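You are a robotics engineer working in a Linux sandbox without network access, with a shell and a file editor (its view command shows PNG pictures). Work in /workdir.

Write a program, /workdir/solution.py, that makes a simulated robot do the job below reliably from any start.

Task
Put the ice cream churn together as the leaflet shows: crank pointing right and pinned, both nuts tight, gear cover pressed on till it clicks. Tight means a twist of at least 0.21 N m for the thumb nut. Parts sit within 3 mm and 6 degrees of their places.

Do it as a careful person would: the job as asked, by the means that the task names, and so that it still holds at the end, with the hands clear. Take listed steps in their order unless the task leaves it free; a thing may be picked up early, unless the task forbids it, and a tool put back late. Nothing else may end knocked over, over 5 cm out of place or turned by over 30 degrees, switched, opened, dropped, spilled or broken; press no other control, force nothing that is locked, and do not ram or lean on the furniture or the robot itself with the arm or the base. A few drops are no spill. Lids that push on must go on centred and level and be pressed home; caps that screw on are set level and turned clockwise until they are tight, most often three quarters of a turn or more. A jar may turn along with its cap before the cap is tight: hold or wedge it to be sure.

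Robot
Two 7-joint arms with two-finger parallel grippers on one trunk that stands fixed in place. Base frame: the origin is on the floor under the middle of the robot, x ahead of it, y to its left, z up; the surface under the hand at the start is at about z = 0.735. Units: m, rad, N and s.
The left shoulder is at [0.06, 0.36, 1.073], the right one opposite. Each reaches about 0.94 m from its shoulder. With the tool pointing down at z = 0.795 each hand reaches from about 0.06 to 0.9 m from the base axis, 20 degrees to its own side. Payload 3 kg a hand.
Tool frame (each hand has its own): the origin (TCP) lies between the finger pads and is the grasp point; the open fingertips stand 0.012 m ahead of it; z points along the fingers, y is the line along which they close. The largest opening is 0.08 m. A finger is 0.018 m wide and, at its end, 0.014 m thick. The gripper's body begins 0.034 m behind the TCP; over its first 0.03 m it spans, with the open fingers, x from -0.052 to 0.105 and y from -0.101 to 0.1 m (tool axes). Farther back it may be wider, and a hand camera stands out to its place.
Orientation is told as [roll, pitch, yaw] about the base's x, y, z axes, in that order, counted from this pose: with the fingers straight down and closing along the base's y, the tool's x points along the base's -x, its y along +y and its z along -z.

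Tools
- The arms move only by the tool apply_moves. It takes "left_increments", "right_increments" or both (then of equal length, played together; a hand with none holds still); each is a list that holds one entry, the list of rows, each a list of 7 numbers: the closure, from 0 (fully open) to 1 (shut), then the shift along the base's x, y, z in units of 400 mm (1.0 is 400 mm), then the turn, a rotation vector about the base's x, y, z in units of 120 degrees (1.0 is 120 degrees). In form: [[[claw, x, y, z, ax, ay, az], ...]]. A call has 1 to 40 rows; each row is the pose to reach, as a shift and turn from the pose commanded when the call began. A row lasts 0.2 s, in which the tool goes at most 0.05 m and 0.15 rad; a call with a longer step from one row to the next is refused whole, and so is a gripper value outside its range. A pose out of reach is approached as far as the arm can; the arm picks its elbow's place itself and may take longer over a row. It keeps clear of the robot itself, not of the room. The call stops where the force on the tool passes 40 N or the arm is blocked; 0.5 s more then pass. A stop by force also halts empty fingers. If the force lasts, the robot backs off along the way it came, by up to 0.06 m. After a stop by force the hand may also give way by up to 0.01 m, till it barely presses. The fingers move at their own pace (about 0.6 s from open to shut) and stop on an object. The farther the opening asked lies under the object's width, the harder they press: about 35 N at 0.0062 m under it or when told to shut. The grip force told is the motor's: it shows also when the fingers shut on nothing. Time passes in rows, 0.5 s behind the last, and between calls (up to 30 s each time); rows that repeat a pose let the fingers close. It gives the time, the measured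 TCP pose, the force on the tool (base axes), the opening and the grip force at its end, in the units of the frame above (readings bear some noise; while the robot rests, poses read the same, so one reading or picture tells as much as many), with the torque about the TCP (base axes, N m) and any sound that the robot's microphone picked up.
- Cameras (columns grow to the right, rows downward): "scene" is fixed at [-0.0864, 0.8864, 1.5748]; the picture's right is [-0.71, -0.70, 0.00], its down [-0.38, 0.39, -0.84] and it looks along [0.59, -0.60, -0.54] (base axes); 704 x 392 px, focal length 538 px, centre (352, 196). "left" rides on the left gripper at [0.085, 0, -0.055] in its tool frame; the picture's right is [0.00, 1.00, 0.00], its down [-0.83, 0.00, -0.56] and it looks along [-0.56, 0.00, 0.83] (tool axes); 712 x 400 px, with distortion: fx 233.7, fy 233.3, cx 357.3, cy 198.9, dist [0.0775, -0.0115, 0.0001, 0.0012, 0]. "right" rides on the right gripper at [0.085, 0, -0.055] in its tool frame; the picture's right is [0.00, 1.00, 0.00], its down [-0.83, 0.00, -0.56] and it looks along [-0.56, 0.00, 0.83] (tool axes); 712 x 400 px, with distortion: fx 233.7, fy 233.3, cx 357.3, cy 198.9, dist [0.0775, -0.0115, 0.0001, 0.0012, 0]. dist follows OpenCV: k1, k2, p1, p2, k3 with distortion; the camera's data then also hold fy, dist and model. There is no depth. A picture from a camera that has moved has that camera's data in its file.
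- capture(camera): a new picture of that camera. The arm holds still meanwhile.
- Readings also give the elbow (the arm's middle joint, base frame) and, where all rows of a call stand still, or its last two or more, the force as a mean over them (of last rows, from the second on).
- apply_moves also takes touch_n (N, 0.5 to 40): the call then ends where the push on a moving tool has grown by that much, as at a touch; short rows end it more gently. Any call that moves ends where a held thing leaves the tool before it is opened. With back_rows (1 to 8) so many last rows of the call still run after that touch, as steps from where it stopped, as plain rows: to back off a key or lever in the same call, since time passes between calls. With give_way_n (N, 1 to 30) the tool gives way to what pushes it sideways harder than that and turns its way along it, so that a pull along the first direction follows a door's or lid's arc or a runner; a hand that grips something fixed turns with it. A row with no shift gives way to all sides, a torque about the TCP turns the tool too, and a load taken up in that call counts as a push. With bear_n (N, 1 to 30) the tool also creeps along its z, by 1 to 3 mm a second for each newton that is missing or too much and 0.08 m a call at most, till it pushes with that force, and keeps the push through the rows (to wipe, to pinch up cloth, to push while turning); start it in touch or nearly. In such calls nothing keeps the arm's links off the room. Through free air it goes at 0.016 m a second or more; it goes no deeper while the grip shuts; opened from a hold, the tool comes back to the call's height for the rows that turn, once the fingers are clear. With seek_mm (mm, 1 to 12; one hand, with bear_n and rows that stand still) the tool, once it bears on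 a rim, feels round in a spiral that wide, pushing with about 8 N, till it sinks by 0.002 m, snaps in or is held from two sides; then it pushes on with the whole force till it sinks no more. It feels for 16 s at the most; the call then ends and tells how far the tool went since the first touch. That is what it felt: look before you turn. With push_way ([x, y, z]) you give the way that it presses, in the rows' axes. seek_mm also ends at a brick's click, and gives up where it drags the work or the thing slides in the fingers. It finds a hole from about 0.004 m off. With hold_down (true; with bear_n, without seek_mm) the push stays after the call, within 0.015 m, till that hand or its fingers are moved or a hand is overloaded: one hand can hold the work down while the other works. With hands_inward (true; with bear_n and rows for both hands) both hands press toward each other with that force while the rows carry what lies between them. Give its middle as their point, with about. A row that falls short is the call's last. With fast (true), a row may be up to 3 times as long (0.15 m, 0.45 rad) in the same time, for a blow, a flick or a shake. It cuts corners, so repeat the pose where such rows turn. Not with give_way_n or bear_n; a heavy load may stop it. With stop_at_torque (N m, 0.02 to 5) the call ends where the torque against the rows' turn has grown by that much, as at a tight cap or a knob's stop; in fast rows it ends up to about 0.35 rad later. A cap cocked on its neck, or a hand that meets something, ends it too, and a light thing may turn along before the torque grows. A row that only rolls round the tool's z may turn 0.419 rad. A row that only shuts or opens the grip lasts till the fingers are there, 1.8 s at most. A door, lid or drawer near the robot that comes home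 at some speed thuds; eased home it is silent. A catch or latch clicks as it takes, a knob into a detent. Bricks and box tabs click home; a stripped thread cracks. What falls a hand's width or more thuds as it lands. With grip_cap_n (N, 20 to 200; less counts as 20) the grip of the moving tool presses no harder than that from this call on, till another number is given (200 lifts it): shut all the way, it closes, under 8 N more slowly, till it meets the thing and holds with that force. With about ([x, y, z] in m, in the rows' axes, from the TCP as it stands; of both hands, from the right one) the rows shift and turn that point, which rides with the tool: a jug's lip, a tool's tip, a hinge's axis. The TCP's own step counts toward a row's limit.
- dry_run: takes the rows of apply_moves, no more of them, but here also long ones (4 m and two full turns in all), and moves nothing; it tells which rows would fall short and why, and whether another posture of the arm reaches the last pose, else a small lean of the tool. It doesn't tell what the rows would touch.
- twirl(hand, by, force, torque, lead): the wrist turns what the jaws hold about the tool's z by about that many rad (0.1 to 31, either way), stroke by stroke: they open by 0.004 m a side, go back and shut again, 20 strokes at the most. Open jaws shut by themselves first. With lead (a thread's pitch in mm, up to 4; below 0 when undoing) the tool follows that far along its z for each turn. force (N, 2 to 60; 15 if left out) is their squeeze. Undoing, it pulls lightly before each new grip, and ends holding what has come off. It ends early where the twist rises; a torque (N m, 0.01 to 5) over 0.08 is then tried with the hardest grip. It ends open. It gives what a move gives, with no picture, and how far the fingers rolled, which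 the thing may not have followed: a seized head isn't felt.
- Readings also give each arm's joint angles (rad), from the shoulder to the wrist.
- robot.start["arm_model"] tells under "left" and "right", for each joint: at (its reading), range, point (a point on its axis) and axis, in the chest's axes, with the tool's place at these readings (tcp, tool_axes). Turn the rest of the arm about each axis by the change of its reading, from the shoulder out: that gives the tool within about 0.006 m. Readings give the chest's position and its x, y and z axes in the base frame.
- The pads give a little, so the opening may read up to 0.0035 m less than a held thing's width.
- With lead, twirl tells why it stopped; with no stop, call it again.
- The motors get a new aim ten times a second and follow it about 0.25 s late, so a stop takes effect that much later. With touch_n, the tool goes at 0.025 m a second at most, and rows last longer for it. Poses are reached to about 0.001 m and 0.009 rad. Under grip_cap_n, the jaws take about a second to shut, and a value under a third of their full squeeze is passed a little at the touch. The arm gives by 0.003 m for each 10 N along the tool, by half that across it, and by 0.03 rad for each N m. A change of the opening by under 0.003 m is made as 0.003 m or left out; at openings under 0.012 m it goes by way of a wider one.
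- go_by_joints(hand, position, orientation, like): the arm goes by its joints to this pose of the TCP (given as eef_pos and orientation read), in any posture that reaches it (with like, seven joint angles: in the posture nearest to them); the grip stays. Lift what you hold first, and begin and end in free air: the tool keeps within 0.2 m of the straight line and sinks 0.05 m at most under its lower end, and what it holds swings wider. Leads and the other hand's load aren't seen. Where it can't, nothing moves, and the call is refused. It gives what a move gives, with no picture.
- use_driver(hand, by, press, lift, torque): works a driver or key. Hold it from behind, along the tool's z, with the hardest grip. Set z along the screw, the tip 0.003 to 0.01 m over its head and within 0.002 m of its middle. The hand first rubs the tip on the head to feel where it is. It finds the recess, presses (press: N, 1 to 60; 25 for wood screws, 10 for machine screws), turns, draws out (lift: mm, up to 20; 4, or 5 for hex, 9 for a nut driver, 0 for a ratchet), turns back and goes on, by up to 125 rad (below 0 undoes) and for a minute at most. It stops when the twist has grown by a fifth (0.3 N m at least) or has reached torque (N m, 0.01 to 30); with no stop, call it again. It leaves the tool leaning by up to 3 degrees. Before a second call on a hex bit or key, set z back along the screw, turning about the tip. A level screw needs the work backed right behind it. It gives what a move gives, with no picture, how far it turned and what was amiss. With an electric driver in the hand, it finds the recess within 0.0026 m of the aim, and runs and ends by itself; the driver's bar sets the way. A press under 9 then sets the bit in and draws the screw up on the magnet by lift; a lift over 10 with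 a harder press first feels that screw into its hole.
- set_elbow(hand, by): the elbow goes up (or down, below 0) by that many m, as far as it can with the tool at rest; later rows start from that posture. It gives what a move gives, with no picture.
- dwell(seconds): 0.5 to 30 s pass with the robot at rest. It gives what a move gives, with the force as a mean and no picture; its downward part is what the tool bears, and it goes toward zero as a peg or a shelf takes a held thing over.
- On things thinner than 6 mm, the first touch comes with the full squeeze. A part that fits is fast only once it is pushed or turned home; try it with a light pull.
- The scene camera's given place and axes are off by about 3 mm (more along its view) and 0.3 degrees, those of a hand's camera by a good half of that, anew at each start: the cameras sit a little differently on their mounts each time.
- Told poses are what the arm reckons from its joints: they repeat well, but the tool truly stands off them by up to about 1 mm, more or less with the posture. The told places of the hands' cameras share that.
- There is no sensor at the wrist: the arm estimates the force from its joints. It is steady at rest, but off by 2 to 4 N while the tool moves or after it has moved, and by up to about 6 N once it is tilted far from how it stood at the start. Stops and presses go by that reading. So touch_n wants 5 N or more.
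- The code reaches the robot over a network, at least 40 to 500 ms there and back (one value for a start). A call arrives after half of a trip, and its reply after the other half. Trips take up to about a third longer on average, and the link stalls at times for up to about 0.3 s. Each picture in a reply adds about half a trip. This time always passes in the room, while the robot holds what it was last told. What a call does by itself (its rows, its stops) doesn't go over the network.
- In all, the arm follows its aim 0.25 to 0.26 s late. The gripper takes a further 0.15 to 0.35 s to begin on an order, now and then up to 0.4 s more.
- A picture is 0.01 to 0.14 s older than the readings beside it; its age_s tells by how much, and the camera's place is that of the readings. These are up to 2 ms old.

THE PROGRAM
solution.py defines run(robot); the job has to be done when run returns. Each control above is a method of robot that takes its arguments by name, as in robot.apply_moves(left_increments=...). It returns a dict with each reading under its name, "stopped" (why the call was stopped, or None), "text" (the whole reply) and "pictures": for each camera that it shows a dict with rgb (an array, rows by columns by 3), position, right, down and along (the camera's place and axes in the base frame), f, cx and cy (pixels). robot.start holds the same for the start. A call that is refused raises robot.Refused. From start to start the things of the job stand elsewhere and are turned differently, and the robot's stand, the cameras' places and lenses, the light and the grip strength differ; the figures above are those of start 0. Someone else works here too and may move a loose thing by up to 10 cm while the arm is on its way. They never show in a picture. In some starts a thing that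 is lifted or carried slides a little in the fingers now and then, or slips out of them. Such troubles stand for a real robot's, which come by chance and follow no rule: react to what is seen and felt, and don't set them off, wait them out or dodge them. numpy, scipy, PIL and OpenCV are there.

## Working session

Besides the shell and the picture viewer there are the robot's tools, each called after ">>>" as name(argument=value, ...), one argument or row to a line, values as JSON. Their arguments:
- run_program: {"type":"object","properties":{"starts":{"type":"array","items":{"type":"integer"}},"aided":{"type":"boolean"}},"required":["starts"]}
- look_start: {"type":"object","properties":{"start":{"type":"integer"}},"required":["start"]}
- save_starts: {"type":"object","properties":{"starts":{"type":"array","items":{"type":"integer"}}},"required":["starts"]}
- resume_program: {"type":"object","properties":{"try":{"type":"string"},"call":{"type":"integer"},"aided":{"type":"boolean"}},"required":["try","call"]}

Start 0 reads:
t: 0.0
left_eef_pos: [0.4949, 0.2426, 1.1221]
left_orientation: [0.002, 0.0, -0.002]
left_ft_force: [0.0, 0.0, 0.0]
left_torque: [0.0, 0.0, 0.0]
left_gripper_width: 0.0801
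left_grasp_force: 0.0
left_joint angles: [0.115, -0.332, 0.134, 2.29, 0.045, 1.182, 0.223]
left_elbow: [0.0329, 0.3519, 1.398]
right_eef_pos: [0.5974, -0.2061, 1.0726]
right_orientation: [0.0, 0.0, 0.0]
right_ft_force: [0.0, 0.0, 0.0]
right_torque: [0.0, 0.0, 0.0]
right_gripper_width: 0.0801
right_grasp_force: 0.1
right_joint angles: [0.195, 0.033, 0.086, 2.023, -0.003, 1.086, 0.281]
right_elbow: [0.1499, -0.335, 1.3861]
chest position: [0.0001, 0.0002, 1.073]
chest axes: [[1.0, 0.0, 0.0], [0.0, 1.0, 0.0], [0.0, 0.0, 1.0]]
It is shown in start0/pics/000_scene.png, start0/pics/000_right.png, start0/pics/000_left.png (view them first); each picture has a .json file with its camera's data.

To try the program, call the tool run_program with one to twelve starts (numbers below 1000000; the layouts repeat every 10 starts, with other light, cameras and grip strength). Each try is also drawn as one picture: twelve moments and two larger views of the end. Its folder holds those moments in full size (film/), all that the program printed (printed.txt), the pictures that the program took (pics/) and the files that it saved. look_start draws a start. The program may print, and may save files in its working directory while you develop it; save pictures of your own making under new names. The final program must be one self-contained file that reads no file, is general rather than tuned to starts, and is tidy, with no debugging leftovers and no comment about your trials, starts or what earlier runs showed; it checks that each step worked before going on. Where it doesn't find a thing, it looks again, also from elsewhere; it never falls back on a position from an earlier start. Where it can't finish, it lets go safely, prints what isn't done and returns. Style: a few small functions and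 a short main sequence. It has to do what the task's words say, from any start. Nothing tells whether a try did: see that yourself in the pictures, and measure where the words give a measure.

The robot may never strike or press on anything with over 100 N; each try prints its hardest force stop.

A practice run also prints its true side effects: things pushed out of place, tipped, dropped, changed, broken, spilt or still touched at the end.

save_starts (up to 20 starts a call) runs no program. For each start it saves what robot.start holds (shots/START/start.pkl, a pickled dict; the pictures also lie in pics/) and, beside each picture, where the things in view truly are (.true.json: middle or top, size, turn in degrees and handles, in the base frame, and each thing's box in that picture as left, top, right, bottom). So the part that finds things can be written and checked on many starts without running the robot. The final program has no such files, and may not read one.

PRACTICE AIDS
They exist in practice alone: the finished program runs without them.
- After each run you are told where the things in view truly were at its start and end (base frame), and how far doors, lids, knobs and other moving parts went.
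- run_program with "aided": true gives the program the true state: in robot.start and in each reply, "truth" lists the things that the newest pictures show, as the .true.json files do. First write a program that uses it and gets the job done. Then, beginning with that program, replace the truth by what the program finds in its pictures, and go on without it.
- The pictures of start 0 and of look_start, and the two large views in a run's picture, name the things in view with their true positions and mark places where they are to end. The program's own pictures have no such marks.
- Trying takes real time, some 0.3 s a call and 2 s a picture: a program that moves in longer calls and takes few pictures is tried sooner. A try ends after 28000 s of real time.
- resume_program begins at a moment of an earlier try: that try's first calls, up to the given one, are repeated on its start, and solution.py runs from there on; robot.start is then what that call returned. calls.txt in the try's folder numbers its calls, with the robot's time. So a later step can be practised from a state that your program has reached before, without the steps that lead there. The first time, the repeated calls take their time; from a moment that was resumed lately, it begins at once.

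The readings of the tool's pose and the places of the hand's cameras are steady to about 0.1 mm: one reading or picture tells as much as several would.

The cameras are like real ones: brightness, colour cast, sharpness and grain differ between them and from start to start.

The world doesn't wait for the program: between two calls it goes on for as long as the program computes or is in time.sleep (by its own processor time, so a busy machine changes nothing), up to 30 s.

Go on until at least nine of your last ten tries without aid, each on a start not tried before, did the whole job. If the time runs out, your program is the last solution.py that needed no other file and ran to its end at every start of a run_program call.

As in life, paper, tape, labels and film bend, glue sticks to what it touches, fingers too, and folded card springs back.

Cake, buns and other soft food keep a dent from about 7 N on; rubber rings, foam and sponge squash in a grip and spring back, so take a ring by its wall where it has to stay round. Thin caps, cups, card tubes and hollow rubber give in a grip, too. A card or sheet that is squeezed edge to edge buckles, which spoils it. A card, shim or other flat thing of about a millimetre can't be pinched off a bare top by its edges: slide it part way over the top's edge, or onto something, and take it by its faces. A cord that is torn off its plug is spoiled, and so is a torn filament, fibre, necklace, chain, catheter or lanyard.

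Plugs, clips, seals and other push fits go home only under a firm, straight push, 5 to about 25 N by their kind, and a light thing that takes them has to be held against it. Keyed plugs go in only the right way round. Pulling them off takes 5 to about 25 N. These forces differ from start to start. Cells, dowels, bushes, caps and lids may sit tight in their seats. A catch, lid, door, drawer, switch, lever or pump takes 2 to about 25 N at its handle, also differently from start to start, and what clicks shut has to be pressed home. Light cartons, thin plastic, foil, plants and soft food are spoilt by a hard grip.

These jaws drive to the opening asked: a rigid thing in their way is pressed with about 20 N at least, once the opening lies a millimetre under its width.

```bash
cd /workdir; ls -laR . | head -50; cat start0/pics/*.json; nproc; free -g; python3 -c "import cv2, scipy, numpy; print(cv2.__version__, scipy.__version__, numpy.__version__)"
```

```text
.:
total 16
drwxr-xr-x  4 agent agent 4096 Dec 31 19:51 .
drwxr-xr-x 22 root  root  4096 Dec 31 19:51 ..
drwxr-xr-x  2 agent agent 4096 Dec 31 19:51 pics
drwxr-xr-x  3 agent agent 4096 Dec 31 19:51 start0

./pics:
total 8
drwxr-xr-x 2 agent agent 4096 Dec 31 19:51 .
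drwxr-xr-x 4 agent agent 4096 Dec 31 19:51 ..

./start0:
total 12
drwxr-xr-x 3 agent agent 4096 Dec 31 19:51 .
drwxr-xr-x 4 agent agent 4096 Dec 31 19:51 ..
drwxr-xr-x 2 agent agent 4096 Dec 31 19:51 pics

./start0/pics:
total 1332
drwxr-xr-x 2 agent agent   4096 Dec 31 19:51 .
drwxr-xr-x 3 agent agent   4096 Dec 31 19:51 ..
-rw-r--r-- 1 agent agent    272 Jan  1  1970 000_left.json
-rw-r--r-- 1 agent agent 419975 Jan  1  1970 000_left.png
-rw-r--r-- 1 agent agent    275 Jan  1  1970 000_right.json
-rw-r--r-- 1 agent agent 407847 Jan  1  1970 000_right.png
-rw-r--r-- 1 agent agent    199 Jan  1  1970 000_scene.json
-rw-r--r-- 1 agent agent 510991 Jan  1  1970 000_scene.png
{"position": [0.4101, 0.2427, 1.1773], "right": [0.002, 1.0, 0.0022], "down": [0.8268, -0.0029, 0.5626], "along": [0.5626, 0.0007, -0.8268], "f": 233.7, "cx": 357.3, "cy": 198.9, "fy": 233.3, "dist": [0.0775, -0.0115, 0.0001, 0.0012, 0], "model": "radial", "age_s": 0.028}{"position": [0.5137, -0.2061, 1.1274], "right": [-0.0001, 1.0, 0.0017], "down": [0.8268, -0.0009, 0.5625], "along": [0.5625, 0.0014, -0.8268], "f": 233.7, "cx": 357.3, "cy": 198.9, "fy": 233.3, "dist": [0.0775, -0.0115, 0.0001, 0.0012, 0], "model": "radial", "age_s": 0.018}{"position": [-0.0864, 0.8864, 1.5748], "right": [-0.7134, -0.7008, 0.0], "down": [-0.3811, 0.388, -0.8392], "along": [0.5881, -0.5987, -0.5438], "f": 538.5, "cx": 352.0, "cy": 196.0, "age_s": 0.025}2
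               total        used        free      shared  buff/cache   available
Mem:               3           0           3           0           0           3
Swap:              0           0           0
4.12.0 1.16.1 2.3.5
```

View /workdir/start0/pics/000_scene.png

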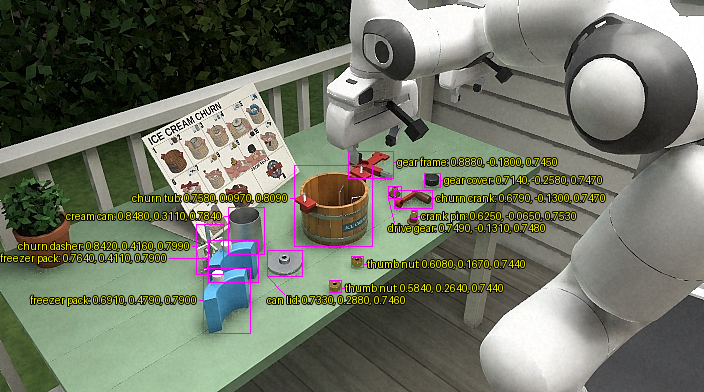

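View /workdir/start0/pics/000_right.png

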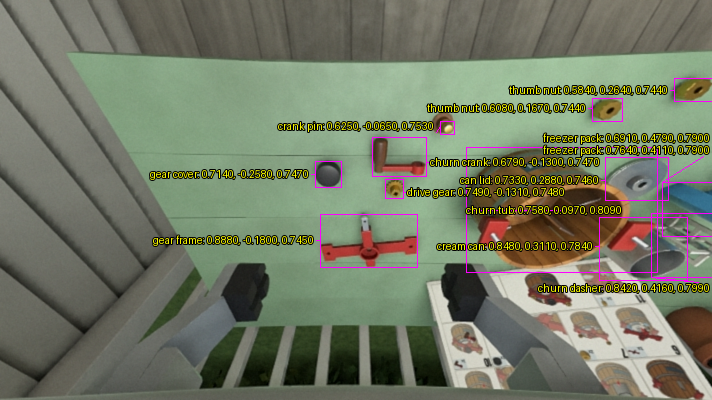

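View /workdir/start0/pics/000_left.png

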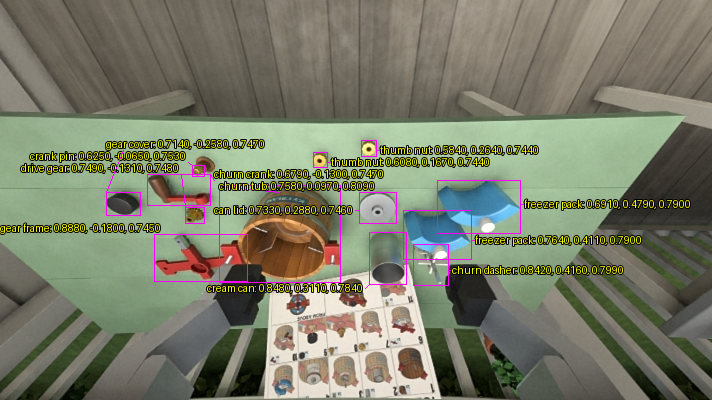

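>>> save_starts(
  starts=[0,1,2,3,4,5,6,7,8,9,10,11,12,13,14,15,16,17,18,19],
)

```text
shots/0: start.pkl, pics/000_scene.true.json, pics/000_right.true.json, pics/000_left.true.json
shots/1: start.pkl, pics/000_scene.true.json, pics/000_right.true.json, pics/000_left.true.json
shots/2: start.pkl, pics/000_scene.true.json, pics/000_right.true.json, pics/000_left.true.json
shots/3: start.pkl, pics/000_scene.true.json, pics/000_right.true.json, pics/000_left.true.json
shots/4: start.pkl, pics/000_scene.true.json, pics/000_right.true.json, pics/000_left.true.json
shots/5: start.pkl, pics/000_scene.true.json, pics/000_right.true.json, pics/000_left.true.json
shots/6: start.pkl, pics/000_scene.true.json, pics/000_right.true.json, pics/000_left.true.json
shots/7: start.pkl, pics/000_scene.true.json, pics/000_right.true.json, pics/000_left.true.json
shots/8: start.pkl, pics/000_scene.true.json, pics/000_right.true.json, pics/000_left.true.json
shots/9: start.pkl, pics/000_scene.true.json, pics/000_right.true.json, pics/000_left.true.json
shots/10: start.pkl, pics/000_scene.true.json, pics/000_right.true.json, pics/000_left.true.json
shots/11: start.pkl, pics/000_scene.true.json, pics/000_right.true.json, pics/000_left.true.json
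shots/12: start.pkl, pics/000_scene.true.json, pics/000_right.true.json, pics/000_left.true.json
shots/13: start.pkl, pics/000_scene.true.json, pics/000_right.true.json, pics/000_left.true.json
shots/14: start.pkl, pics/000_scene.true.json, pics/000_right.true.json, pics/000_left.true.json
shots/15: start.pkl, pics/000_scene.true.json, pics/000_right.true.json, pics/000_left.true.json
shots/16: start.pkl, pics/000_scene.true.json, pics/000_right.true.json, pics/000_left.true.json
shots/17: start.pkl, pics/000_scene.true.json, pics/000_right.true.json, pics/000_left.true.json
shots/18: start.pkl, pics/000_scene.true.json, pics/000_right.true.json, pics/000_left.true.json
shots/19: start.pkl, pics/000_scene.true.json, pics/000_right.true.json, pics/000_left.true.json
```

>>> look_start(
  start=1,
)

```text
t: 0.0
left_eef_pos: [0.5172, 0.2158, 1.0903]
left_orientation: [0.001, -0.002, -0.003]
left_ft_force: [0.0, 0.0, 0.0]
left_torque: [0.0, 0.0, 0.0]
left_gripper_width: 0.08
left_grasp_force: 0.1
left_joint angles: [0.176, -0.22, 0.122, 2.264, 0.028, 1.094, 0.279]
left_elbow: [0.0689, 0.348, 1.399]
right_eef_pos: [0.6238, -0.2635, 1.1129]
right_orientation: [0.0, 0.0, 0.0]
right_ft_force: [0.0, 0.0, 0.0]
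right_torque: [0.0, 0.0, 0.0]
right_gripper_width: 0.08
right_grasp_force: 0.1
right_joint angles: [0.082, 0.045, 0.089, 1.904, -0.003, 1.192, 0.173]
right_elbow: [0.155, -0.3449, 1.3848]
chest position: [0.0, 0.0, 1.0729]
chest axes: [[1.0, 0.0, 0.0], [0.0, 1.0, 0.0], [0.0, 0.0, 1.0]]
pictures: runs/002_start1/pics/000_scene.png, runs/002_start1/pics/000_right.png, runs/002_start1/pics/000_left.png
```

```bash
cd /workdir; ls -R shots/0 runs; cat shots/0/pics/000_scene.true.json | python3 -m json.tool | head -400; python3 -c "
import pickle
d=pickle.load(open('shots/0/start.pkl','rb'))
for k,v in d.items():
    if k=='pictures':
        for c,p in v.items(): print(c,{a:(b if a!='rgb' else b.shape) for a,b in p.items()})
    else: print(k,v)
"
```

```text
runs:
002_start1

runs/002_start1:
pics

runs/002_start1/pics:
000_left.json
000_left.png
000_right.json
000_right.png
000_scene.json
000_scene.png

shots/0:
pics
start.pkl

shots/0/pics:
000_left.json
000_left.png
000_left.true.json
000_right.json
000_right.png
000_right.true.json
000_scene.json
000_scene.png
000_scene.true.json
{
    "time_s": 0.0,
    "things": [
        {
            "name": "churn tub",
            "centre": [
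                0.758,
                0.097,
                0.809
            ],
            "size": [
                0.22,
                0.169,
                0.148
            ],
            "yaw": -91.0,
            "tilt": 0,
            "foot_top_z": [
                0.735,
                0.883
            ],
            "box": [
                294,
                165,
                372,
                246
            ]
        },
        {
            "name": "cream can",
            "centre": [
                0.848,
                0.311,
                0.784
            ],
            "size": [
                0.076,
                0.076,
                0.098
            ],
            "yaw": -89.0,
            "tilt": 0,
            "foot_top_z": [
                0.735,
                0.833
            ],
            "box": [
                228,
                207,
                264,
                254
            ]
        },
        {
            "name": "churn dasher",
            "centre": [
                0.842,
                0.416,
                0.799
            ],
            "size": [
                0.067,
                0.067,
                0.128
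            ],
            "yaw": -92.0,
            "tilt": 0,
            "foot_top_z": [
                0.735,
                0.863
            ],
            "box": [
                196,
                224,
                223,
                274
            ]
        },
        {
            "name": "can lid",
            "centre": [
                0.733,
                0.288,
                0.746
            ],
            "size": [
                0.084,
                0.084,
                0.022
            ],
            "yaw": -98.0,
            "tilt": 0,
            "foot_top_z": [
                0.735,
                0.757
            ],
            "box": [
                267,
                250,
                302,
                276
            ]
        },
        {
            "name": "freezer pack",
            "centre": [
                0.764,
                0.411,
                0.79
            ],
            "size": [
                0.122,
                0.046,
                0.11
            ],
            "yaw": -91.0,
            "tilt": 0,
            "foot_top_z": [
                0.735,
                0.845
            ],
            "box": [
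                208,
                240,
                258,
                282
            ]
        },
        {
            "name": "freezer pack",
            "centre": [
                0.691,
                0.479,
                0.79
            ],
            "size": [
                0.122,
                0.046,
                0.11
            ],
            "yaw": -79.0,
            "tilt": 0,
            "foot_top_z": [
                0.735,
                0.845
            ],
            "box": [
                203,
                268,
                250,
                333
            ]
        },
        {
            "name": "gear frame",
            "centre": [
                0.888,
                -0.18,
                0.745
            ],
            "size": [
                0.222,
                0.155,
                0.021
            ],
            "yaw": -83.0,
            "tilt": 0,
            "foot_top_z": [
                0.735,
                0.756
            ],
            "box": [
                348,
                151,
                393,
                178
            ]
        },
        {
            "name": "drive gear",
            "centre": [
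                0.749,
                -0.131,
                0.748
            ],
            "size": [
                0.035,
                0.035,
                0.026
            ],
            "yaw": -114.0,
            "tilt": 0,
            "foot_top_z": [
                0.735,
                0.761
            ],
            "box": [
                388,
                186,
                401,
                198
            ]
        },
        {
            "name": "churn crank",
            "centre": [
                0.679,
                -0.13,
                0.747
            ],
            "size": [
                0.095,
                0.062,
                0.025
            ],
            "yaw": -90.0,
            "tilt": 0,
            "foot_top_z": [
                0.735,
                0.76
            ],
            "box": [
                394,
                190,
                432,
                208
            ]
        },
        {
            "name": "crank pin",
            "centre": [
                0.625,
                -0.065,
                0.753
            ],
            "size": [
                0.015,
                0.015,
                0.035
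            ],
            "yaw": -90.0,
            "tilt": 0,
            "foot_top_z": [
                0.736,
                0.771
            ],
            "box": [
                411,
                210,
                417,
                218
            ]
        },
        {
            "name": "thumb nut",
            "centre": [
                0.584,
                0.264,
                0.744
            ],
            "size": [
                0.028,
                0.028,
                0.018
            ],
            "yaw": -58.0,
            "tilt": 0,
            "foot_top_z": [
                0.735,
                0.753
            ],
            "box": [
                329,
                280,
                341,
                292
            ]
        },
        {
            "name": "thumb nut",
            "centre": [
                0.608,
                0.167,
                0.744
            ],
            "size": [
                0.028,
                0.028,
                0.018
            ],
            "yaw": -79.0,
            "tilt": 0,
            "foot_top_z": [
                0.735,
                0.753
            ],
            "box": [
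                351,
                256,
                363,
                267
            ]
        },
        {
            "name": "gear cover",
            "centre": [
                0.714,
                -0.258,
                0.747
            ],
            "size": [
                0.046,
                0.046,
                0.025
            ],
            "yaw": -123.0,
            "tilt": 0,
            "foot_top_z": [
                0.735,
                0.76
            ],
            "box": [
                424,
                173,
                440,
                187
            ]
        }
    ]
}
stopped None
text t: 0.0
left_eef_pos: [0.4949, 0.2426, 1.1221]
left_orientation: [0.002, 0.0, -0.002]
left_ft_force: [0.0, 0.0, 0.0]
left_torque: [0.0, 0.0, 0.0]
left_gripper_width: 0.0801
left_grasp_force: 0.0
left_joint angles: [0.115, -0.332, 0.134, 2.29, 0.045, 1.182, 0.223]
left_elbow: [0.0329, 0.3519, 1.398]
right_eef_pos: [0.5974, -0.2061, 1.0726]
right_orientation: [0.0, 0.0, 0.0]
right_ft_force: [0.0, 0.0, 0.0]
right_torque: [0.0, 0.0, 0.0]
right_gripper_width: 0.0801
right_grasp_force: 0.1
right_joint angles: [0.195, 0.033, 0.086, 2.023, -0.003, 1.086, 0.281]
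right_elbow: [0.1499, -0.335, 1.3861]
chest position: [0.0001, 0.0002, 1.073]
chest axes: [[1.0, 0.0, 0.0], [0.0, 1.0, 0.0], [0.0, 0.0, 1.0]]
t 0.0
left_eef_pos [0.4949, 0.2426, 1.1221]
left_orientation [0.002, 0.0, -0.002]
left_ft_force [0.0, 0.0, 0.0]
left_torque [0.0, 0.0, 0.0]
left_gripper_width 0.0801
left_grasp_force 0.0
left_joint angles [0.115, -0.332, 0.134, 2.29, 0.045, 1.182, 0.223]
left_elbow [0.0329, 0.3519, 1.398]
right_eef_pos [0.5974, -0.2061, 1.0726]
right_orientation [0.0, 0.0, 0.0]
right_ft_force [0.0, 0.0, 0.0]
right_torque [0.0, 0.0, 0.0]
right_gripper_width 0.0801
right_grasp_force 0.1
right_joint angles [0.195, 0.033, 0.086, 2.023, -0.003, 1.086, 0.281]
right_elbow [0.1499, -0.335, 1.3861]
chest position [0.0001, 0.0002, 1.073]
chest axes [[1.0, 0.0, 0.0], [0.0, 1.0, 0.0], [0.0, 0.0, 1.0]]
scene {'position': array([-0.0864,  0.8864,  1.5748]), 'right': array([-0.7134, -0.7008,  0.    ]), 'down': array([-0.3811,  0.388 , -0.8392]), 'along': array([ 0.5881, -0.5987, -0.5438]), 'f': 538.5, 'cx': 352.0, 'cy': 196.0, 'age_s': 0.025, 'rgb': (392, 704, 3)}
right {'position': array([ 0.5137, -0.2061,  1.1274]), 'right': array([-1.0e-04,  1.0e+00,  1.7e-03]), 'down': array([ 0.8268, -0.0009,  0.5625]), 'along': array([ 0.5625,  0.0014, -0.8268]), 'f': 233.7, 'cx': 357.3, 'cy': 198.9, 'fy': 233.3, 'dist': array([ 0.0775, -0.0115,  0.0001,  0.0012,  0.    ]), 'model': 'radial', 'age_s': 0.018, 'rgb': (400, 712, 3)}
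left {'position': array([0.4101, 0.2427, 1.1773]), 'right': array([0.002 , 1.    , 0.0022]), 'down': array([ 0.8268, -0.0029,  0.5626]), 'along': array([ 5.626e-01,  7.000e-04, -8.268e-01]), 'f': 233.7, 'cx': 357.3, 'cy': 198.9, 'fy': 233.3, 'dist': array([ 0.0775, -0.0115,  0.0001,  0.0012,  0.    ]), 'model': 'radial', 'age_s': 0.028, 'rgb': (400, 712, 3)}
arm_model {'left': {'at': [0.11484, -0.33249, 0.13474, 2.28952, 0.04625, 1.18194, 0.2227], 'range': [[-2.86234, 2.86234], [-1.72788, 1.72788], [-2.86234, 2.86234], [0.10472, 3.03687], [-2.86234, 2.86234], [-0.57596, 3.12414], [-3.64774, 2.07694]], 'point': [[0.06, 0.36, 0.0], [0.06, 0.36, 0.0], [-0.0424, 0.3718, 0.2987], [0.0331, 0.3519, 0.3254], [0.4091, 0.2621, 0.2561], [0.4091, 0.2621, 0.2561], [0.4949, 0.2426, 0.1491]], 'axis': [[0.0, 0.0, -1.0], [0.1146, 0.9934, 0.0], [0.3242, -0.0374, -0.9453], [0.2397, 0.9699, 0.0439], [-0.9022, 0.2059, 0.3789], [0.2229, 0.9748, 0.0011], [-0.0004, -0.001, 1.0]], 'slides': [False, False, False, False, False, False, False], 'tcp': [0.495, 0.2427, 0.0491], 'tool_axes': [[-1.0, 0.0021, -0.0004], [0.0021, 1.0, 0.001], [0.0004, 0.001, -1.0]]}, 'right': {'at': [0.19478, 0.03386, 0.08517, 2.02266, -0.00349, 1.0849, 0.2817], 'range': [[-2.86234, 2.86234], [-1.72788, 1.72788], [-2.86234, 2.86234], [0.10472, 3.03687], [-2.86234, 2.86234], [-0.57596, 3.12414], [-3.64774, 2.07694]], 'point': [[0.06, -0.36, 0.0], [0.06, -0.36, 0.0], [0.0705, -0.3579, 0.3158], [0.1497, -0.3351, 0.313], [0.513, -0.2304, 0.2068], [0.513, -0.2304, 0.2068], [0.5976, -0.206, 0.0998]], 'axis': [[0.0, 0.0, 1.0], [-0.1936, 0.9811, 0.0], [0.0332, 0.0065, 0.9994], [-0.2763, 0.9611, 0.0029], [0.8496, 0.2456, -0.4667], [-0.2778, 0.9606, -0.0001], [0.0003, -0.0001, -1.0]], 'slides': [False, False, False, False, False, False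, False], 'tcp': [0.5976, -0.206, -0.0002], 'tool_axes': [[-1.0, 0.0002, -0.0003], [0.0002, 1.0, -0.0001], [0.0003, -0.0001, -1.0]]}}
```

View /workdir/runs/002_start1/pics/000_scene.png

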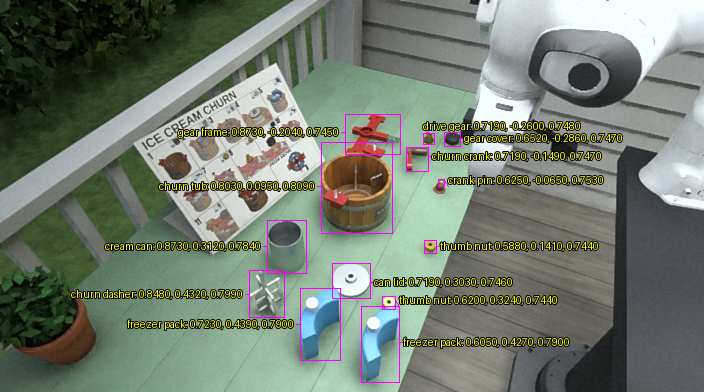

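```bash
cd /workdir; python3 -c "
import json,glob
for s in range(20):
    seen={}
    print('start',s)
    for c in ['scene','left','right']:
        d=json.load(open(f'shots/{s}/pics/000_{c}.true.json'))
        for t in d['things']:
            seen[(t['name'],tuple(t['centre']))]=t
    if s<12:
      for k,t in sorted(seen.items()): print('  ',t['name'],t['centre'],t['size'],t['yaw'],t['tilt'],{a:b for a,b in t.items() if a not in('name','centre','size','yaw','tilt','box','foot_top_z')})
"
python3 -c "
from PIL import Image
W=Image.new('RGB',(704*2,392*5))
for s in range(10):
    W.paste(Image.open(f'shots/{s}/pics/000_scene.png'),((s%2)*704,(s//2)*392))
W.save('/tmp/all.png')
"
```

```text
start 0
   can lid [0.733, 0.288, 0.746] [0.084, 0.084, 0.022] -98.0 0 {}
   churn crank [0.679, -0.13, 0.747] [0.095, 0.062, 0.025] -90.0 0 {}
   churn dasher [0.842, 0.416, 0.799] [0.067, 0.067, 0.128] -92.0 0 {}
   churn tub [0.758, 0.097, 0.809] [0.22, 0.169, 0.148] -91.0 0 {}
   crank pin [0.625, -0.065, 0.753] [0.015, 0.015, 0.035] -90.0 0 {}
   cream can [0.848, 0.311, 0.784] [0.076, 0.076, 0.098] -89.0 0 {}
   drive gear [0.749, -0.131, 0.748] [0.035, 0.035, 0.026] -114.0 0 {}
   freezer pack [0.691, 0.479, 0.79] [0.122, 0.046, 0.11] -79.0 0 {}
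   freezer pack [0.764, 0.411, 0.79] [0.122, 0.046, 0.11] -91.0 0 {}
   gear cover [0.714, -0.258, 0.747] [0.046, 0.046, 0.025] -123.0 0 {}
   gear frame [0.888, -0.18, 0.745] [0.222, 0.155, 0.021] -83.0 0 {}
   thumb nut [0.584, 0.264, 0.744] [0.028, 0.028, 0.018] -58.0 0 {}
   thumb nut [0.608, 0.167, 0.744] [0.028, 0.028, 0.018] -79.0 0 {}
start 1
   can lid [0.719, 0.303, 0.746] [0.084, 0.084, 0.022] -73.0 0 {}
   churn crank [0.719, -0.149, 0.747] [0.095, 0.062, 0.025] -70.0 0 {}
   churn dasher [0.848, 0.432, 0.799] [0.067, 0.067, 0.128] -117.0 0 {}
   churn tub [0.803, 0.095, 0.809] [0.22, 0.169, 0.148] -94.0 0 {}
   crank pin [0.625, -0.065, 0.753] [0.015, 0.015, 0.035] -90.0 0 {}
   cream can [0.873, 0.312, 0.784] [0.076, 0.076, 0.098] -98.0 0 {}
   drive gear [0.719, -0.26, 0.748] [0.035, 0.035, 0.026] -81.0 0 {}
   freezer pack [0.605, 0.427, 0.79] [0.122, 0.046, 0.11] -92.0 0 {}
   freezer pack [0.723, 0.439, 0.79] [0.122, 0.046, 0.11] -95.0 0 {}
   gear cover [0.652, -0.286, 0.747] [0.046, 0.046, 0.025] -57.0 0 {}
   gear frame [0.873, -0.204, 0.745] [0.222, 0.155, 0.021] -87.0 0 {}
   thumb nut [0.588, 0.141, 0.744] [0.028, 0.028, 0.018] -73.0 0 {}
   thumb nut [0.62, 0.324, 0.744] [0.028, 0.028, 0.018] -102.0 0 {}
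start 2
   can lid [0.745, 0.285, 0.746] [0.084, 0.084, 0.022] -90.0 0 {}
   churn crank [0.677, -0.15, 0.747] [0.095, 0.062, 0.025] -107.0 0 {}
   churn dasher [0.842, 0.451, 0.799] [0.067, 0.067, 0.128] -92.0 0 {}
   churn tub [0.826, 0.109, 0.809] [0.22, 0.169, 0.148] -95.0 0 {}
   crank pin [0.625, -0.065, 0.753] [0.015, 0.015, 0.035] -90.0 0 {}
   cream can [0.848, 0.301, 0.784] [0.076, 0.076, 0.098] -90.0 0 {}
   drive gear [0.716, -0.272, 0.748] [0.035, 0.035, 0.026] -94.0 0 {}
   freezer pack [0.68, 0.405, 0.79] [0.122, 0.046, 0.11] -91.0 0 {}
   freezer pack [0.762, 0.405, 0.79] [0.122, 0.046, 0.11] -92.0 0 {}
   gear cover [0.641, -0.278, 0.747] [0.046, 0.046, 0.025] -60.0 0 {}
   gear frame [0.872, -0.189, 0.745] [0.222, 0.155, 0.021] -72.0 0 {}
   thumb nut [0.589, 0.329, 0.744] [0.028, 0.028, 0.018] -111.0 0 {}
   thumb nut [0.642, 0.127, 0.744] [0.028, 0.028, 0.018] -63.0 0 {}
start 3
   can lid [0.733, 0.304, 0.746] [0.084, 0.084, 0.022] -111.0 0 {}
   churn crank [0.723, -0.138, 0.747] [0.095, 0.062, 0.025] -108.0 0 {}
   churn dasher [0.838, 0.414, 0.799] [0.067, 0.067, 0.128] -94.0 0 {}
   churn tub [0.811, 0.107, 0.809] [0.22, 0.169, 0.148] -87.0 0 {}
   crank pin [0.625, -0.065, 0.753] [0.015, 0.015, 0.035] -90.0 0 {}
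   cream can [0.849, 0.307, 0.784] [0.076, 0.076, 0.098] -103.0 0 {}
   drive gear [0.707, -0.264, 0.748] [0.035, 0.035, 0.026] -77.0 0 {}
   freezer pack [0.608, 0.426, 0.79] [0.122, 0.046, 0.11] -87.0 0 {}
   freezer pack [0.752, 0.45, 0.79] [0.122, 0.046, 0.11] -101.0 0 {}
   gear cover [0.6, -0.22, 0.747] [0.046, 0.046, 0.025] -59.0 0 {}
   gear frame [0.894, -0.142, 0.745] [0.222, 0.155, 0.021] -85.0 0 {}
   thumb nut [0.574, 0.191, 0.744] [0.028, 0.028, 0.018] -96.0 0 {}
   thumb nut [0.68, 0.179, 0.744] [0.028, 0.028, 0.018] -118.0 0 {}
start 4
   can lid [0.723, 0.325, 0.746] [0.084, 0.084, 0.022] -97.0 0 {}
   churn crank [0.621, -0.136, 0.747] [0.095, 0.062, 0.025] -88.0 0 {}
   churn dasher [0.864, 0.406, 0.799] [0.067, 0.067, 0.128] -97.0 0 {}
   churn tub [0.759, 0.11, 0.809] [0.22, 0.169, 0.148] -93.0 0 {}
   crank pin [0.625, -0.065, 0.753] [0.015, 0.015, 0.035] -90.0 0 {}
   cream can [0.874, 0.291, 0.784] [0.076, 0.076, 0.098] -111.0 0 {}
   drive gear [0.706, -0.281, 0.748] [0.035, 0.035, 0.026] -108.0 0 {}
   freezer pack [0.641, 0.463, 0.79] [0.122, 0.046, 0.11] -65.0 0 {}
   freezer pack [0.745, 0.451, 0.79] [0.122, 0.046, 0.11] -94.0 0 {}
   gear cover [0.62, -0.256, 0.747] [0.046, 0.046, 0.025] -70.0 0 {}
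   gear frame [0.86, -0.161, 0.745] [0.222, 0.155, 0.021] -103.0 0 {}
   thumb nut [0.602, 0.237, 0.744] [0.028, 0.028, 0.018] -81.0 0 {}
   thumb nut [0.603, 0.309, 0.744] [0.028, 0.028, 0.018] -89.0 0 {}
start 5
   can lid [0.73, 0.304, 0.746] [0.084, 0.084, 0.022] -69.0 0 {}
   churn crank [0.633, -0.142, 0.747] [0.095, 0.062, 0.025] -75.0 0 {}
   churn dasher [0.967, 0.362, 0.799] [0.067, 0.067, 0.128] -79.0 0 {}
   churn tub [0.776, 0.085, 0.809] [0.22, 0.169, 0.148] -92.0 0 {}
   crank pin [0.625, -0.065, 0.753] [0.015, 0.015, 0.035] -90.0 0 {}
   cream can [0.859, 0.271, 0.784] [0.076, 0.076, 0.098] -111.0 0 {}
   drive gear [0.716, -0.247, 0.748] [0.035, 0.035, 0.026] -98.0 0 {}
   freezer pack [0.685, 0.481, 0.79] [0.122, 0.046, 0.11] -75.0 0 {}
   freezer pack [0.768, 0.451, 0.79] [0.122, 0.046, 0.11] -91.0 0 {}
   gear cover [0.611, -0.279, 0.747] [0.046, 0.046, 0.025] -124.0 0 {}
   gear frame [0.839, -0.173, 0.745] [0.222, 0.155, 0.021] -86.0 0 {}
   thumb nut [0.63, 0.305, 0.744] [0.028, 0.028, 0.018] -71.0 0 {}
   thumb nut [0.633, 0.139, 0.744] [0.028, 0.028, 0.018] -112.0 0 {}
start 6
   can lid [0.741, 0.308, 0.746] [0.084, 0.084, 0.022] -86.0 0 {}
   churn crank [0.716, -0.099, 0.747] [0.095, 0.062, 0.025] -93.0 0 {}
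   churn dasher [0.852, 0.445, 0.799] [0.067, 0.067, 0.128] -87.0 0 {}
   churn tub [0.794, 0.099, 0.809] [0.22, 0.169, 0.148] -77.0 0 {}
   crank pin [0.625, -0.065, 0.753] [0.015, 0.015, 0.035] -90.0 0 {}
   cream can [0.848, 0.31, 0.784] [0.076, 0.076, 0.098] -78.0 0 {}
   drive gear [0.737, -0.299, 0.748] [0.035, 0.035, 0.026] -65.0 0 {}
   freezer pack [0.626, 0.418, 0.79] [0.122, 0.046, 0.11] -97.0 0 {}
   freezer pack [0.732, 0.433, 0.79] [0.122, 0.046, 0.11] -92.0 0 {}
   gear cover [0.613, -0.209, 0.747] [0.046, 0.046, 0.025] -77.0 0 {}
   gear frame [0.864, -0.181, 0.745] [0.222, 0.155, 0.021] -88.0 0 {}
   thumb nut [0.578, 0.266, 0.744] [0.028, 0.028, 0.018] -108.0 0 {}
   thumb nut [0.602, 0.158, 0.744] [0.028, 0.028, 0.018] -118.0 0 {}
start 7
   can lid [0.74, 0.284, 0.746] [0.084, 0.084, 0.022] -113.0 0 {}
   churn crank [0.688, -0.158, 0.747] [0.095, 0.062, 0.025] -86.0 0 {}
   churn dasher [0.865, 0.417, 0.799] [0.067, 0.067, 0.128] -107.0 0 {}
   churn tub [0.791, 0.083, 0.809] [0.22, 0.169, 0.148] -93.0 0 {}
   crank pin [0.625, -0.065, 0.753] [0.015, 0.015, 0.035] -90.0 0 {}
   cream can [0.879, 0.286, 0.784] [0.076, 0.076, 0.098] -102.0 0 {}
   drive gear [0.704, -0.244, 0.748] [0.035, 0.035, 0.026] -90.0 0 {}
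   freezer pack [0.638, 0.457, 0.79] [0.122, 0.046, 0.11] -103.0 0 {}
   freezer pack [0.742, 0.455, 0.79] [0.122, 0.046, 0.11] -108.0 0 {}
   gear cover [0.608, -0.281, 0.747] [0.046, 0.046, 0.025] -97.0 0 {}
   gear frame [0.866, -0.203, 0.745] [0.222, 0.155, 0.021] -87.0 0 {}
   thumb nut [0.649, 0.335, 0.744] [0.028, 0.028, 0.018] -91.0 0 {}
   thumb nut [0.66, 0.155, 0.744] [0.028, 0.028, 0.018] -56.0 0 {}
start 8
   can lid [0.745, 0.285, 0.746] [0.084, 0.084, 0.022] -90.0 0 {}
   churn crank [0.686, -0.129, 0.747] [0.095, 0.062, 0.025] -89.0 0 {}
   churn dasher [0.856, 0.41, 0.799] [0.067, 0.067, 0.128] -104.0 0 {}
   churn tub [0.78, 0.097, 0.809] [0.22, 0.169, 0.148] -82.0 0 {}
   crank pin [0.625, -0.065, 0.753] [0.015, 0.015, 0.035] -90.0 0 {}
   cream can [0.845, 0.28, 0.784] [0.076, 0.076, 0.098] -92.0 0 {}
   drive gear [0.74, -0.267, 0.748] [0.035, 0.035, 0.026] -69.0 0 {}
   freezer pack [0.644, 0.401, 0.79] [0.122, 0.046, 0.11] -106.0 0 {}
   freezer pack [0.772, 0.439, 0.79] [0.122, 0.046, 0.11] -93.0 0 {}
   gear cover [0.594, -0.194, 0.747] [0.046, 0.046, 0.025] -62.0 0 {}
   gear frame [0.861, -0.168, 0.745] [0.222, 0.155, 0.021] -91.0 0 {}
   leaflet [1.023, 0.231, 0.868] [0.42, 0.193, 0.265] -87.0 0 {}
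   thumb nut [0.621, 0.13, 0.744] [0.028, 0.028, 0.018] -105.0 0 {}
   thumb nut [0.666, 0.297, 0.744] [0.028, 0.028, 0.018] -86.0 0 {}
start 9
   can lid [0.756, 0.33, 0.746] [0.084, 0.084, 0.022] -89.0 0 {}
   churn crank [0.748, -0.08, 0.747] [0.095, 0.062, 0.025] -91.0 0 {}
   churn dasher [0.88, 0.419, 0.799] [0.067, 0.067, 0.128] -85.0 0 {}
   churn tub [0.798, 0.107, 0.809] [0.22, 0.169, 0.148] -97.0 0 {}
   crank pin [0.625, -0.065, 0.753] [0.015, 0.015, 0.035] -90.0 0 {}
   cream can [0.855, 0.289, 0.784] [0.076, 0.076, 0.098] -94.0 0 {}
   drive gear [0.748, -0.294, 0.748] [0.035, 0.035, 0.026] -125.0 0 {}
   freezer pack [0.649, 0.415, 0.79] [0.122, 0.046, 0.11] -98.0 0 {}
   freezer pack [0.753, 0.457, 0.79] [0.122, 0.046, 0.11] -75.0 0 {}
   gear cover [0.641, -0.28, 0.747] [0.046, 0.046, 0.025] -127.0 0 {}
   gear frame [0.884, -0.192, 0.745] [0.222, 0.155, 0.021] -89.0 0 {}
   thumb nut [0.655, 0.152, 0.744] [0.028, 0.028, 0.018] -70.0 0 {}
   thumb nut [0.679, 0.305, 0.744] [0.028, 0.028, 0.018] -92.0 0 {}
start 10
   can lid [0.733, 0.288, 0.746] [0.084, 0.084, 0.022] -98.0 0 {}
   churn crank [0.679, -0.13, 0.747] [0.095, 0.062, 0.025] -90.0 0 {}
   churn dasher [0.842, 0.416, 0.799] [0.067, 0.067, 0.128] -92.0 0 {}
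   churn tub [0.758, 0.097, 0.809] [0.22, 0.169, 0.148] -91.0 0 {}
   crank pin [0.625, -0.065, 0.753] [0.015, 0.015, 0.035] -90.0 0 {}
   cream can [0.848, 0.311, 0.784] [0.076, 0.076, 0.098] -89.0 0 {}
   drive gear [0.749, -0.131, 0.748] [0.035, 0.035, 0.026] -114.0 0 {}
   freezer pack [0.691, 0.479, 0.79] [0.122, 0.046, 0.11] -79.0 0 {}
   freezer pack [0.764, 0.411, 0.79] [0.122, 0.046, 0.11] -91.0 0 {}
   gear cover [0.714, -0.258, 0.747] [0.046, 0.046, 0.025] -123.0 0 {}
   gear frame [0.888, -0.18, 0.745] [0.222, 0.155, 0.021] -83.0 0 {}
   thumb nut [0.584, 0.264, 0.744] [0.028, 0.028, 0.018] -58.0 0 {}
   thumb nut [0.608, 0.167, 0.744] [0.028, 0.028, 0.018] -79.0 0 {}
start 11
   can lid [0.719, 0.303, 0.746] [0.084, 0.084, 0.022] -73.0 0 {}
   churn crank [0.719, -0.149, 0.747] [0.095, 0.062, 0.025] -70.0 0 {}
   churn dasher [0.848, 0.432, 0.799] [0.067, 0.067, 0.128] -117.0 0 {}
   churn tub [0.803, 0.095, 0.809] [0.22, 0.169, 0.148] -94.0 0 {}
   crank pin [0.625, -0.065, 0.753] [0.015, 0.015, 0.035] -90.0 0 {}
   cream can [0.873, 0.312, 0.784] [0.076, 0.076, 0.098] -98.0 0 {}
   drive gear [0.719, -0.26, 0.748] [0.035, 0.035, 0.026] -81.0 0 {}
   freezer pack [0.605, 0.427, 0.79] [0.122, 0.046, 0.11] -92.0 0 {}
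   freezer pack [0.723, 0.439, 0.79] [0.122, 0.046, 0.11] -95.0 0 {}
   gear cover [0.652, -0.286, 0.747] [0.046, 0.046, 0.025] -57.0 0 {}
   gear frame [0.873, -0.204, 0.745] [0.222, 0.155, 0.021] -87.0 0 {}
   thumb nut [0.588, 0.141, 0.744] [0.028, 0.028, 0.018] -73.0 0 {}
   thumb nut [0.62, 0.324, 0.744] [0.028, 0.028, 0.018] -102.0 0 {}
start 12
start 13
start 14
start 15
start 16
start 17
start 18
start 19
```

View /tmp/all.png

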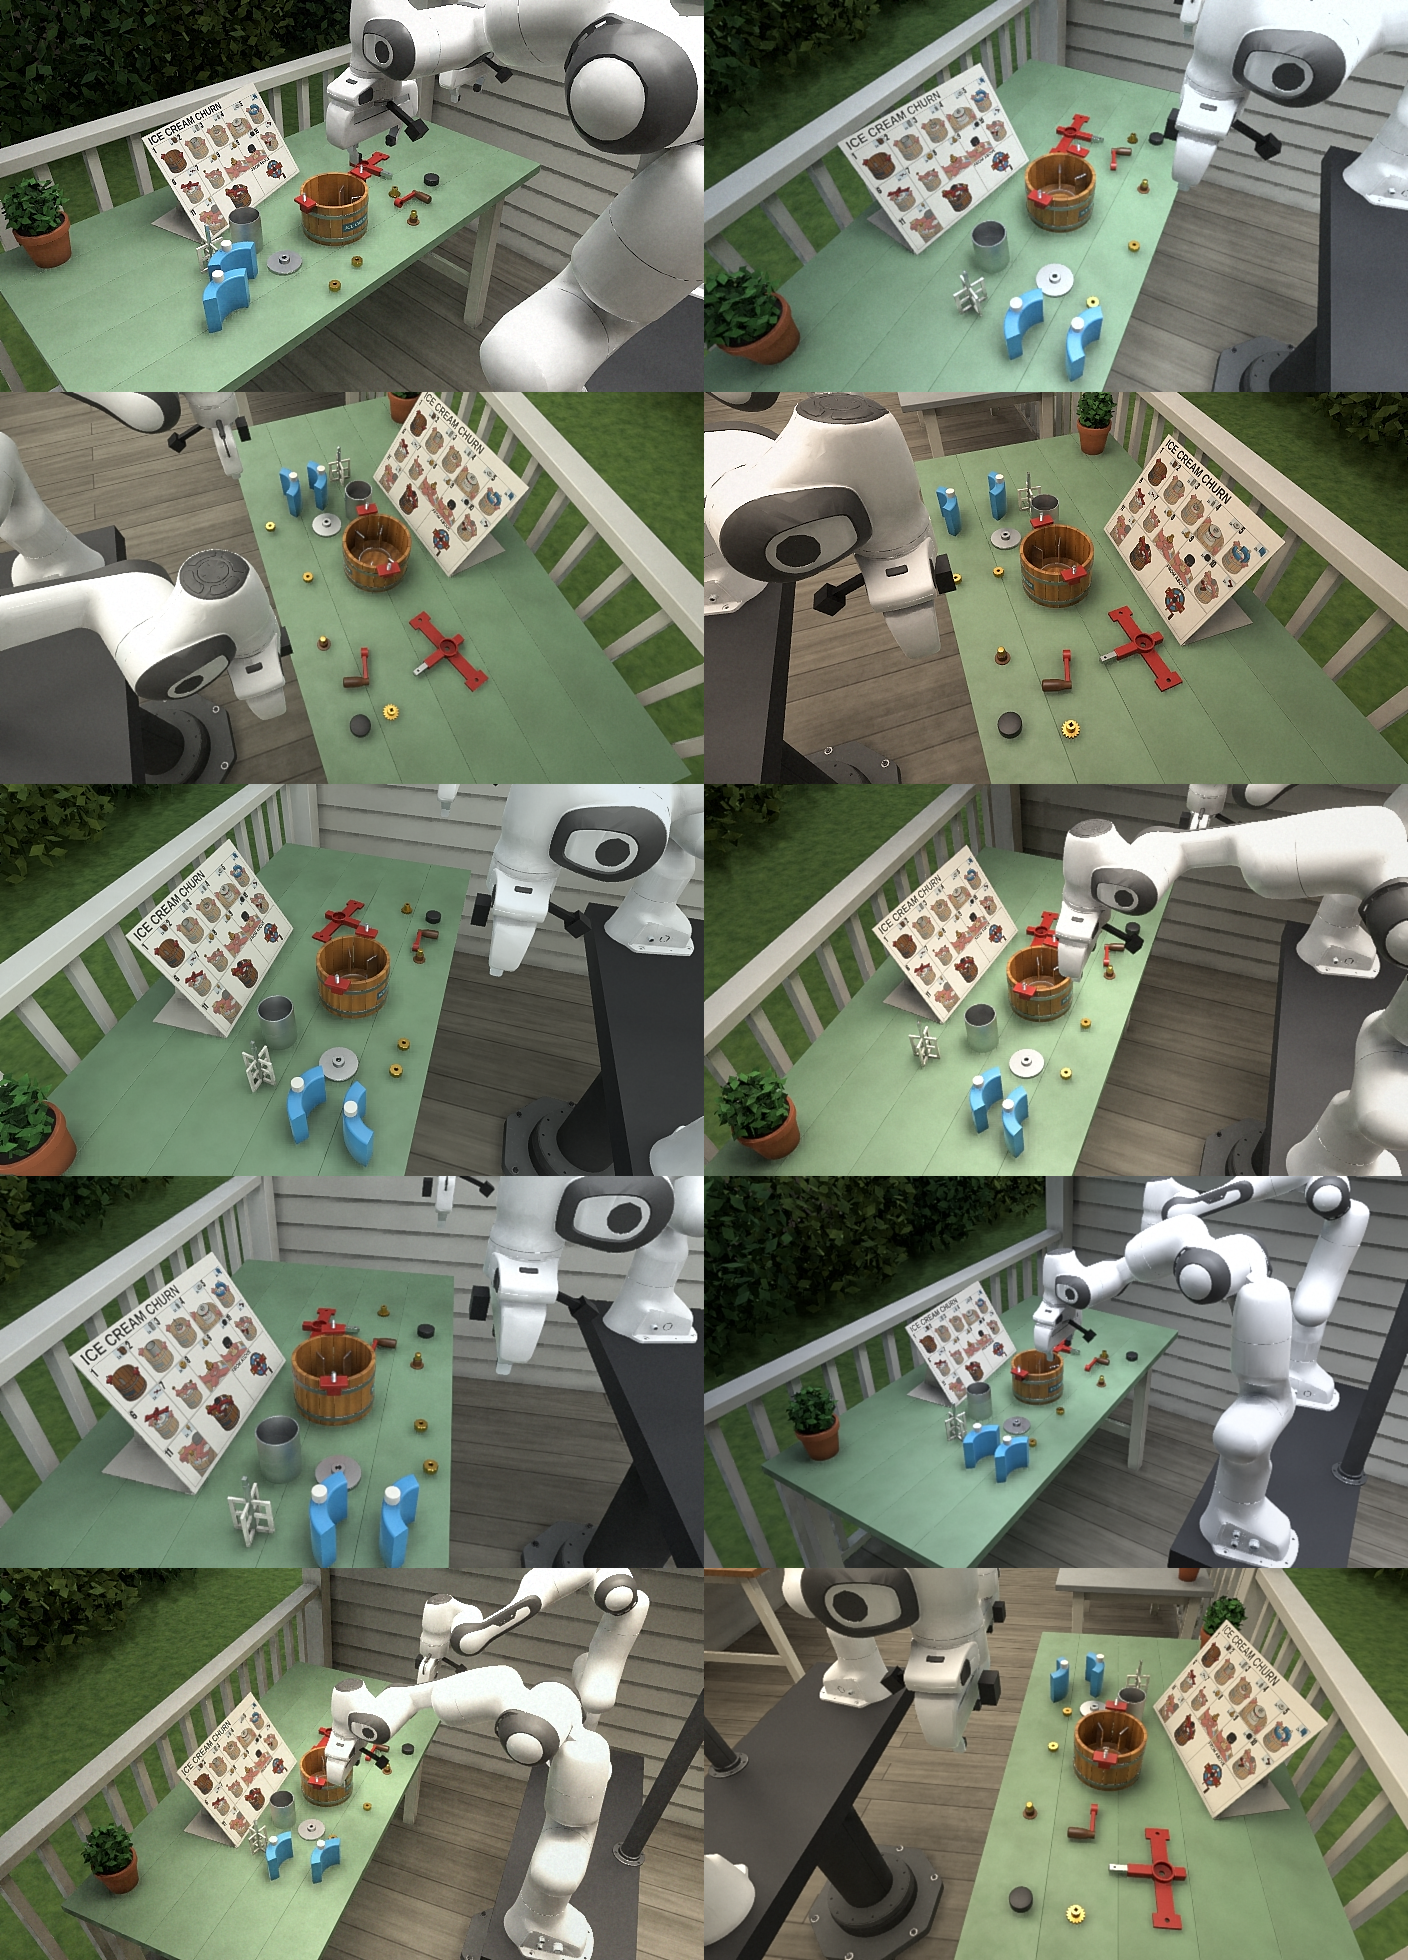

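```bash
mkdir -p /workdir/dev && cd /workdir && cat > dev/base0.py <<'EOF'
import numpy as np, time, pickle
from scipy.spatial.transform import Rotation as Rot
R0 = np.diag([-1.0, 1.0, -1.0])
CAM = np.array([0.085, 0, -0.055])
def rpy(r=0, p=0, y=0):
    return Rot.from_euler('xyz', np.radians([r, p, y])).as_matrix() @ R0
class Arm:
    def __init__(s, robot, side):
        s.robot, s.side = robot, side
        s.last = robot.start
        s.sync()
        s.claw = 1 - s.last[side + '_gripper_width'] / 0.08
        s.claw = float(np.clip(s.claw, 0, 1))
    def meas(s):
        return np.array(s.last[s.side + '_eef_pos']), Rot.from_euler('xyz', s.last[s.side + '_orientation']).as_matrix() @ R0
    def sync(s):
        s.p, s.R = s.meas()
    def rows(s, p, R, step, turn, hold):
        d = p - s.p
        w = Rot.from_matrix(R @ s.R.T).as_rotvec()
        n = int(max(1, np.ceil(np.linalg.norm(d) / step), np.ceil(np.linalg.norm(w) / turn)))
        fr = [(i + 1) / n for i in range(n)] + [1] * hold
        return [[s.claw, *(d * f / 0.4), *(w * f / np.radians(120))] for f in fr]
    def go(s, p=None, R=None, claw=None, step=0.04, turn=0.14, hold=0, **kw):
        p = s.p if p is None else np.array(p, float)
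        R = s.R if R is None else R
        if claw is not None: s.claw = claw
        rows = s.rows(p, R, step, turn, hold)
        rows = [[float(v) for v in r] for r in rows]
        s.last = s.robot.apply_moves(**{s.side + '_increments': [rows]}, **kw)
        if s.last['stopped']:
            print('STOPPED', s.last['stopped']); s.sync()
        else:
            s.p, s.R = p, R
        m = s.meas()
        print(s.side, 'go', np.round(p, 4), 'err mm', np.round((m[0] - p) * 1000, 1), 'deg', np.round(np.degrees(Rot.from_matrix(m[1] @ R.T).as_rotvec()), 2), 'F', s.last[s.side + '_ft_force'], 'w', s.last[s.side + '_gripper_width'], 't', s.last['t'])
        return s.last
    def cam_to(s, c, R):
        return s.go(np.array(c) - R @ CAM, R)
    def shot(s):
        return s.robot.capture(camera=s.side)
EOF
cat dev/base0.py > solution.py; cat >> solution.py <<'EOF'
def run(robot):
    L = Arm(robot, 'left'); Rr = Arm(robot, 'right')
    print([k for k in robot.start]); print(dir(robot))
    r = L.cam_to([0.80, 0.23, 1.07], rpy(0, -15, 0))
    print(r['text']); print({k: type(v) for k, v in r.items()}, list(r['pictures']))
    r = L.shot(); print(r['text']); print({k: type(v) for k, v in r.items()}, list(r['pictures']))
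    for y in (0.35, 0.23, 0.12):
        L.cam_to([0.87, y, 1.03], rpy(0, -22, 0)); r = L.shot()
    print(r['text'])
    for y in (0.12, 0.23, 0.35):
        L.cam_to([0.85, y, 0.99], rpy(0, -15, 0)); r = L.shot()
    print(r['text'])
EOF
```

```text
(no output)
```

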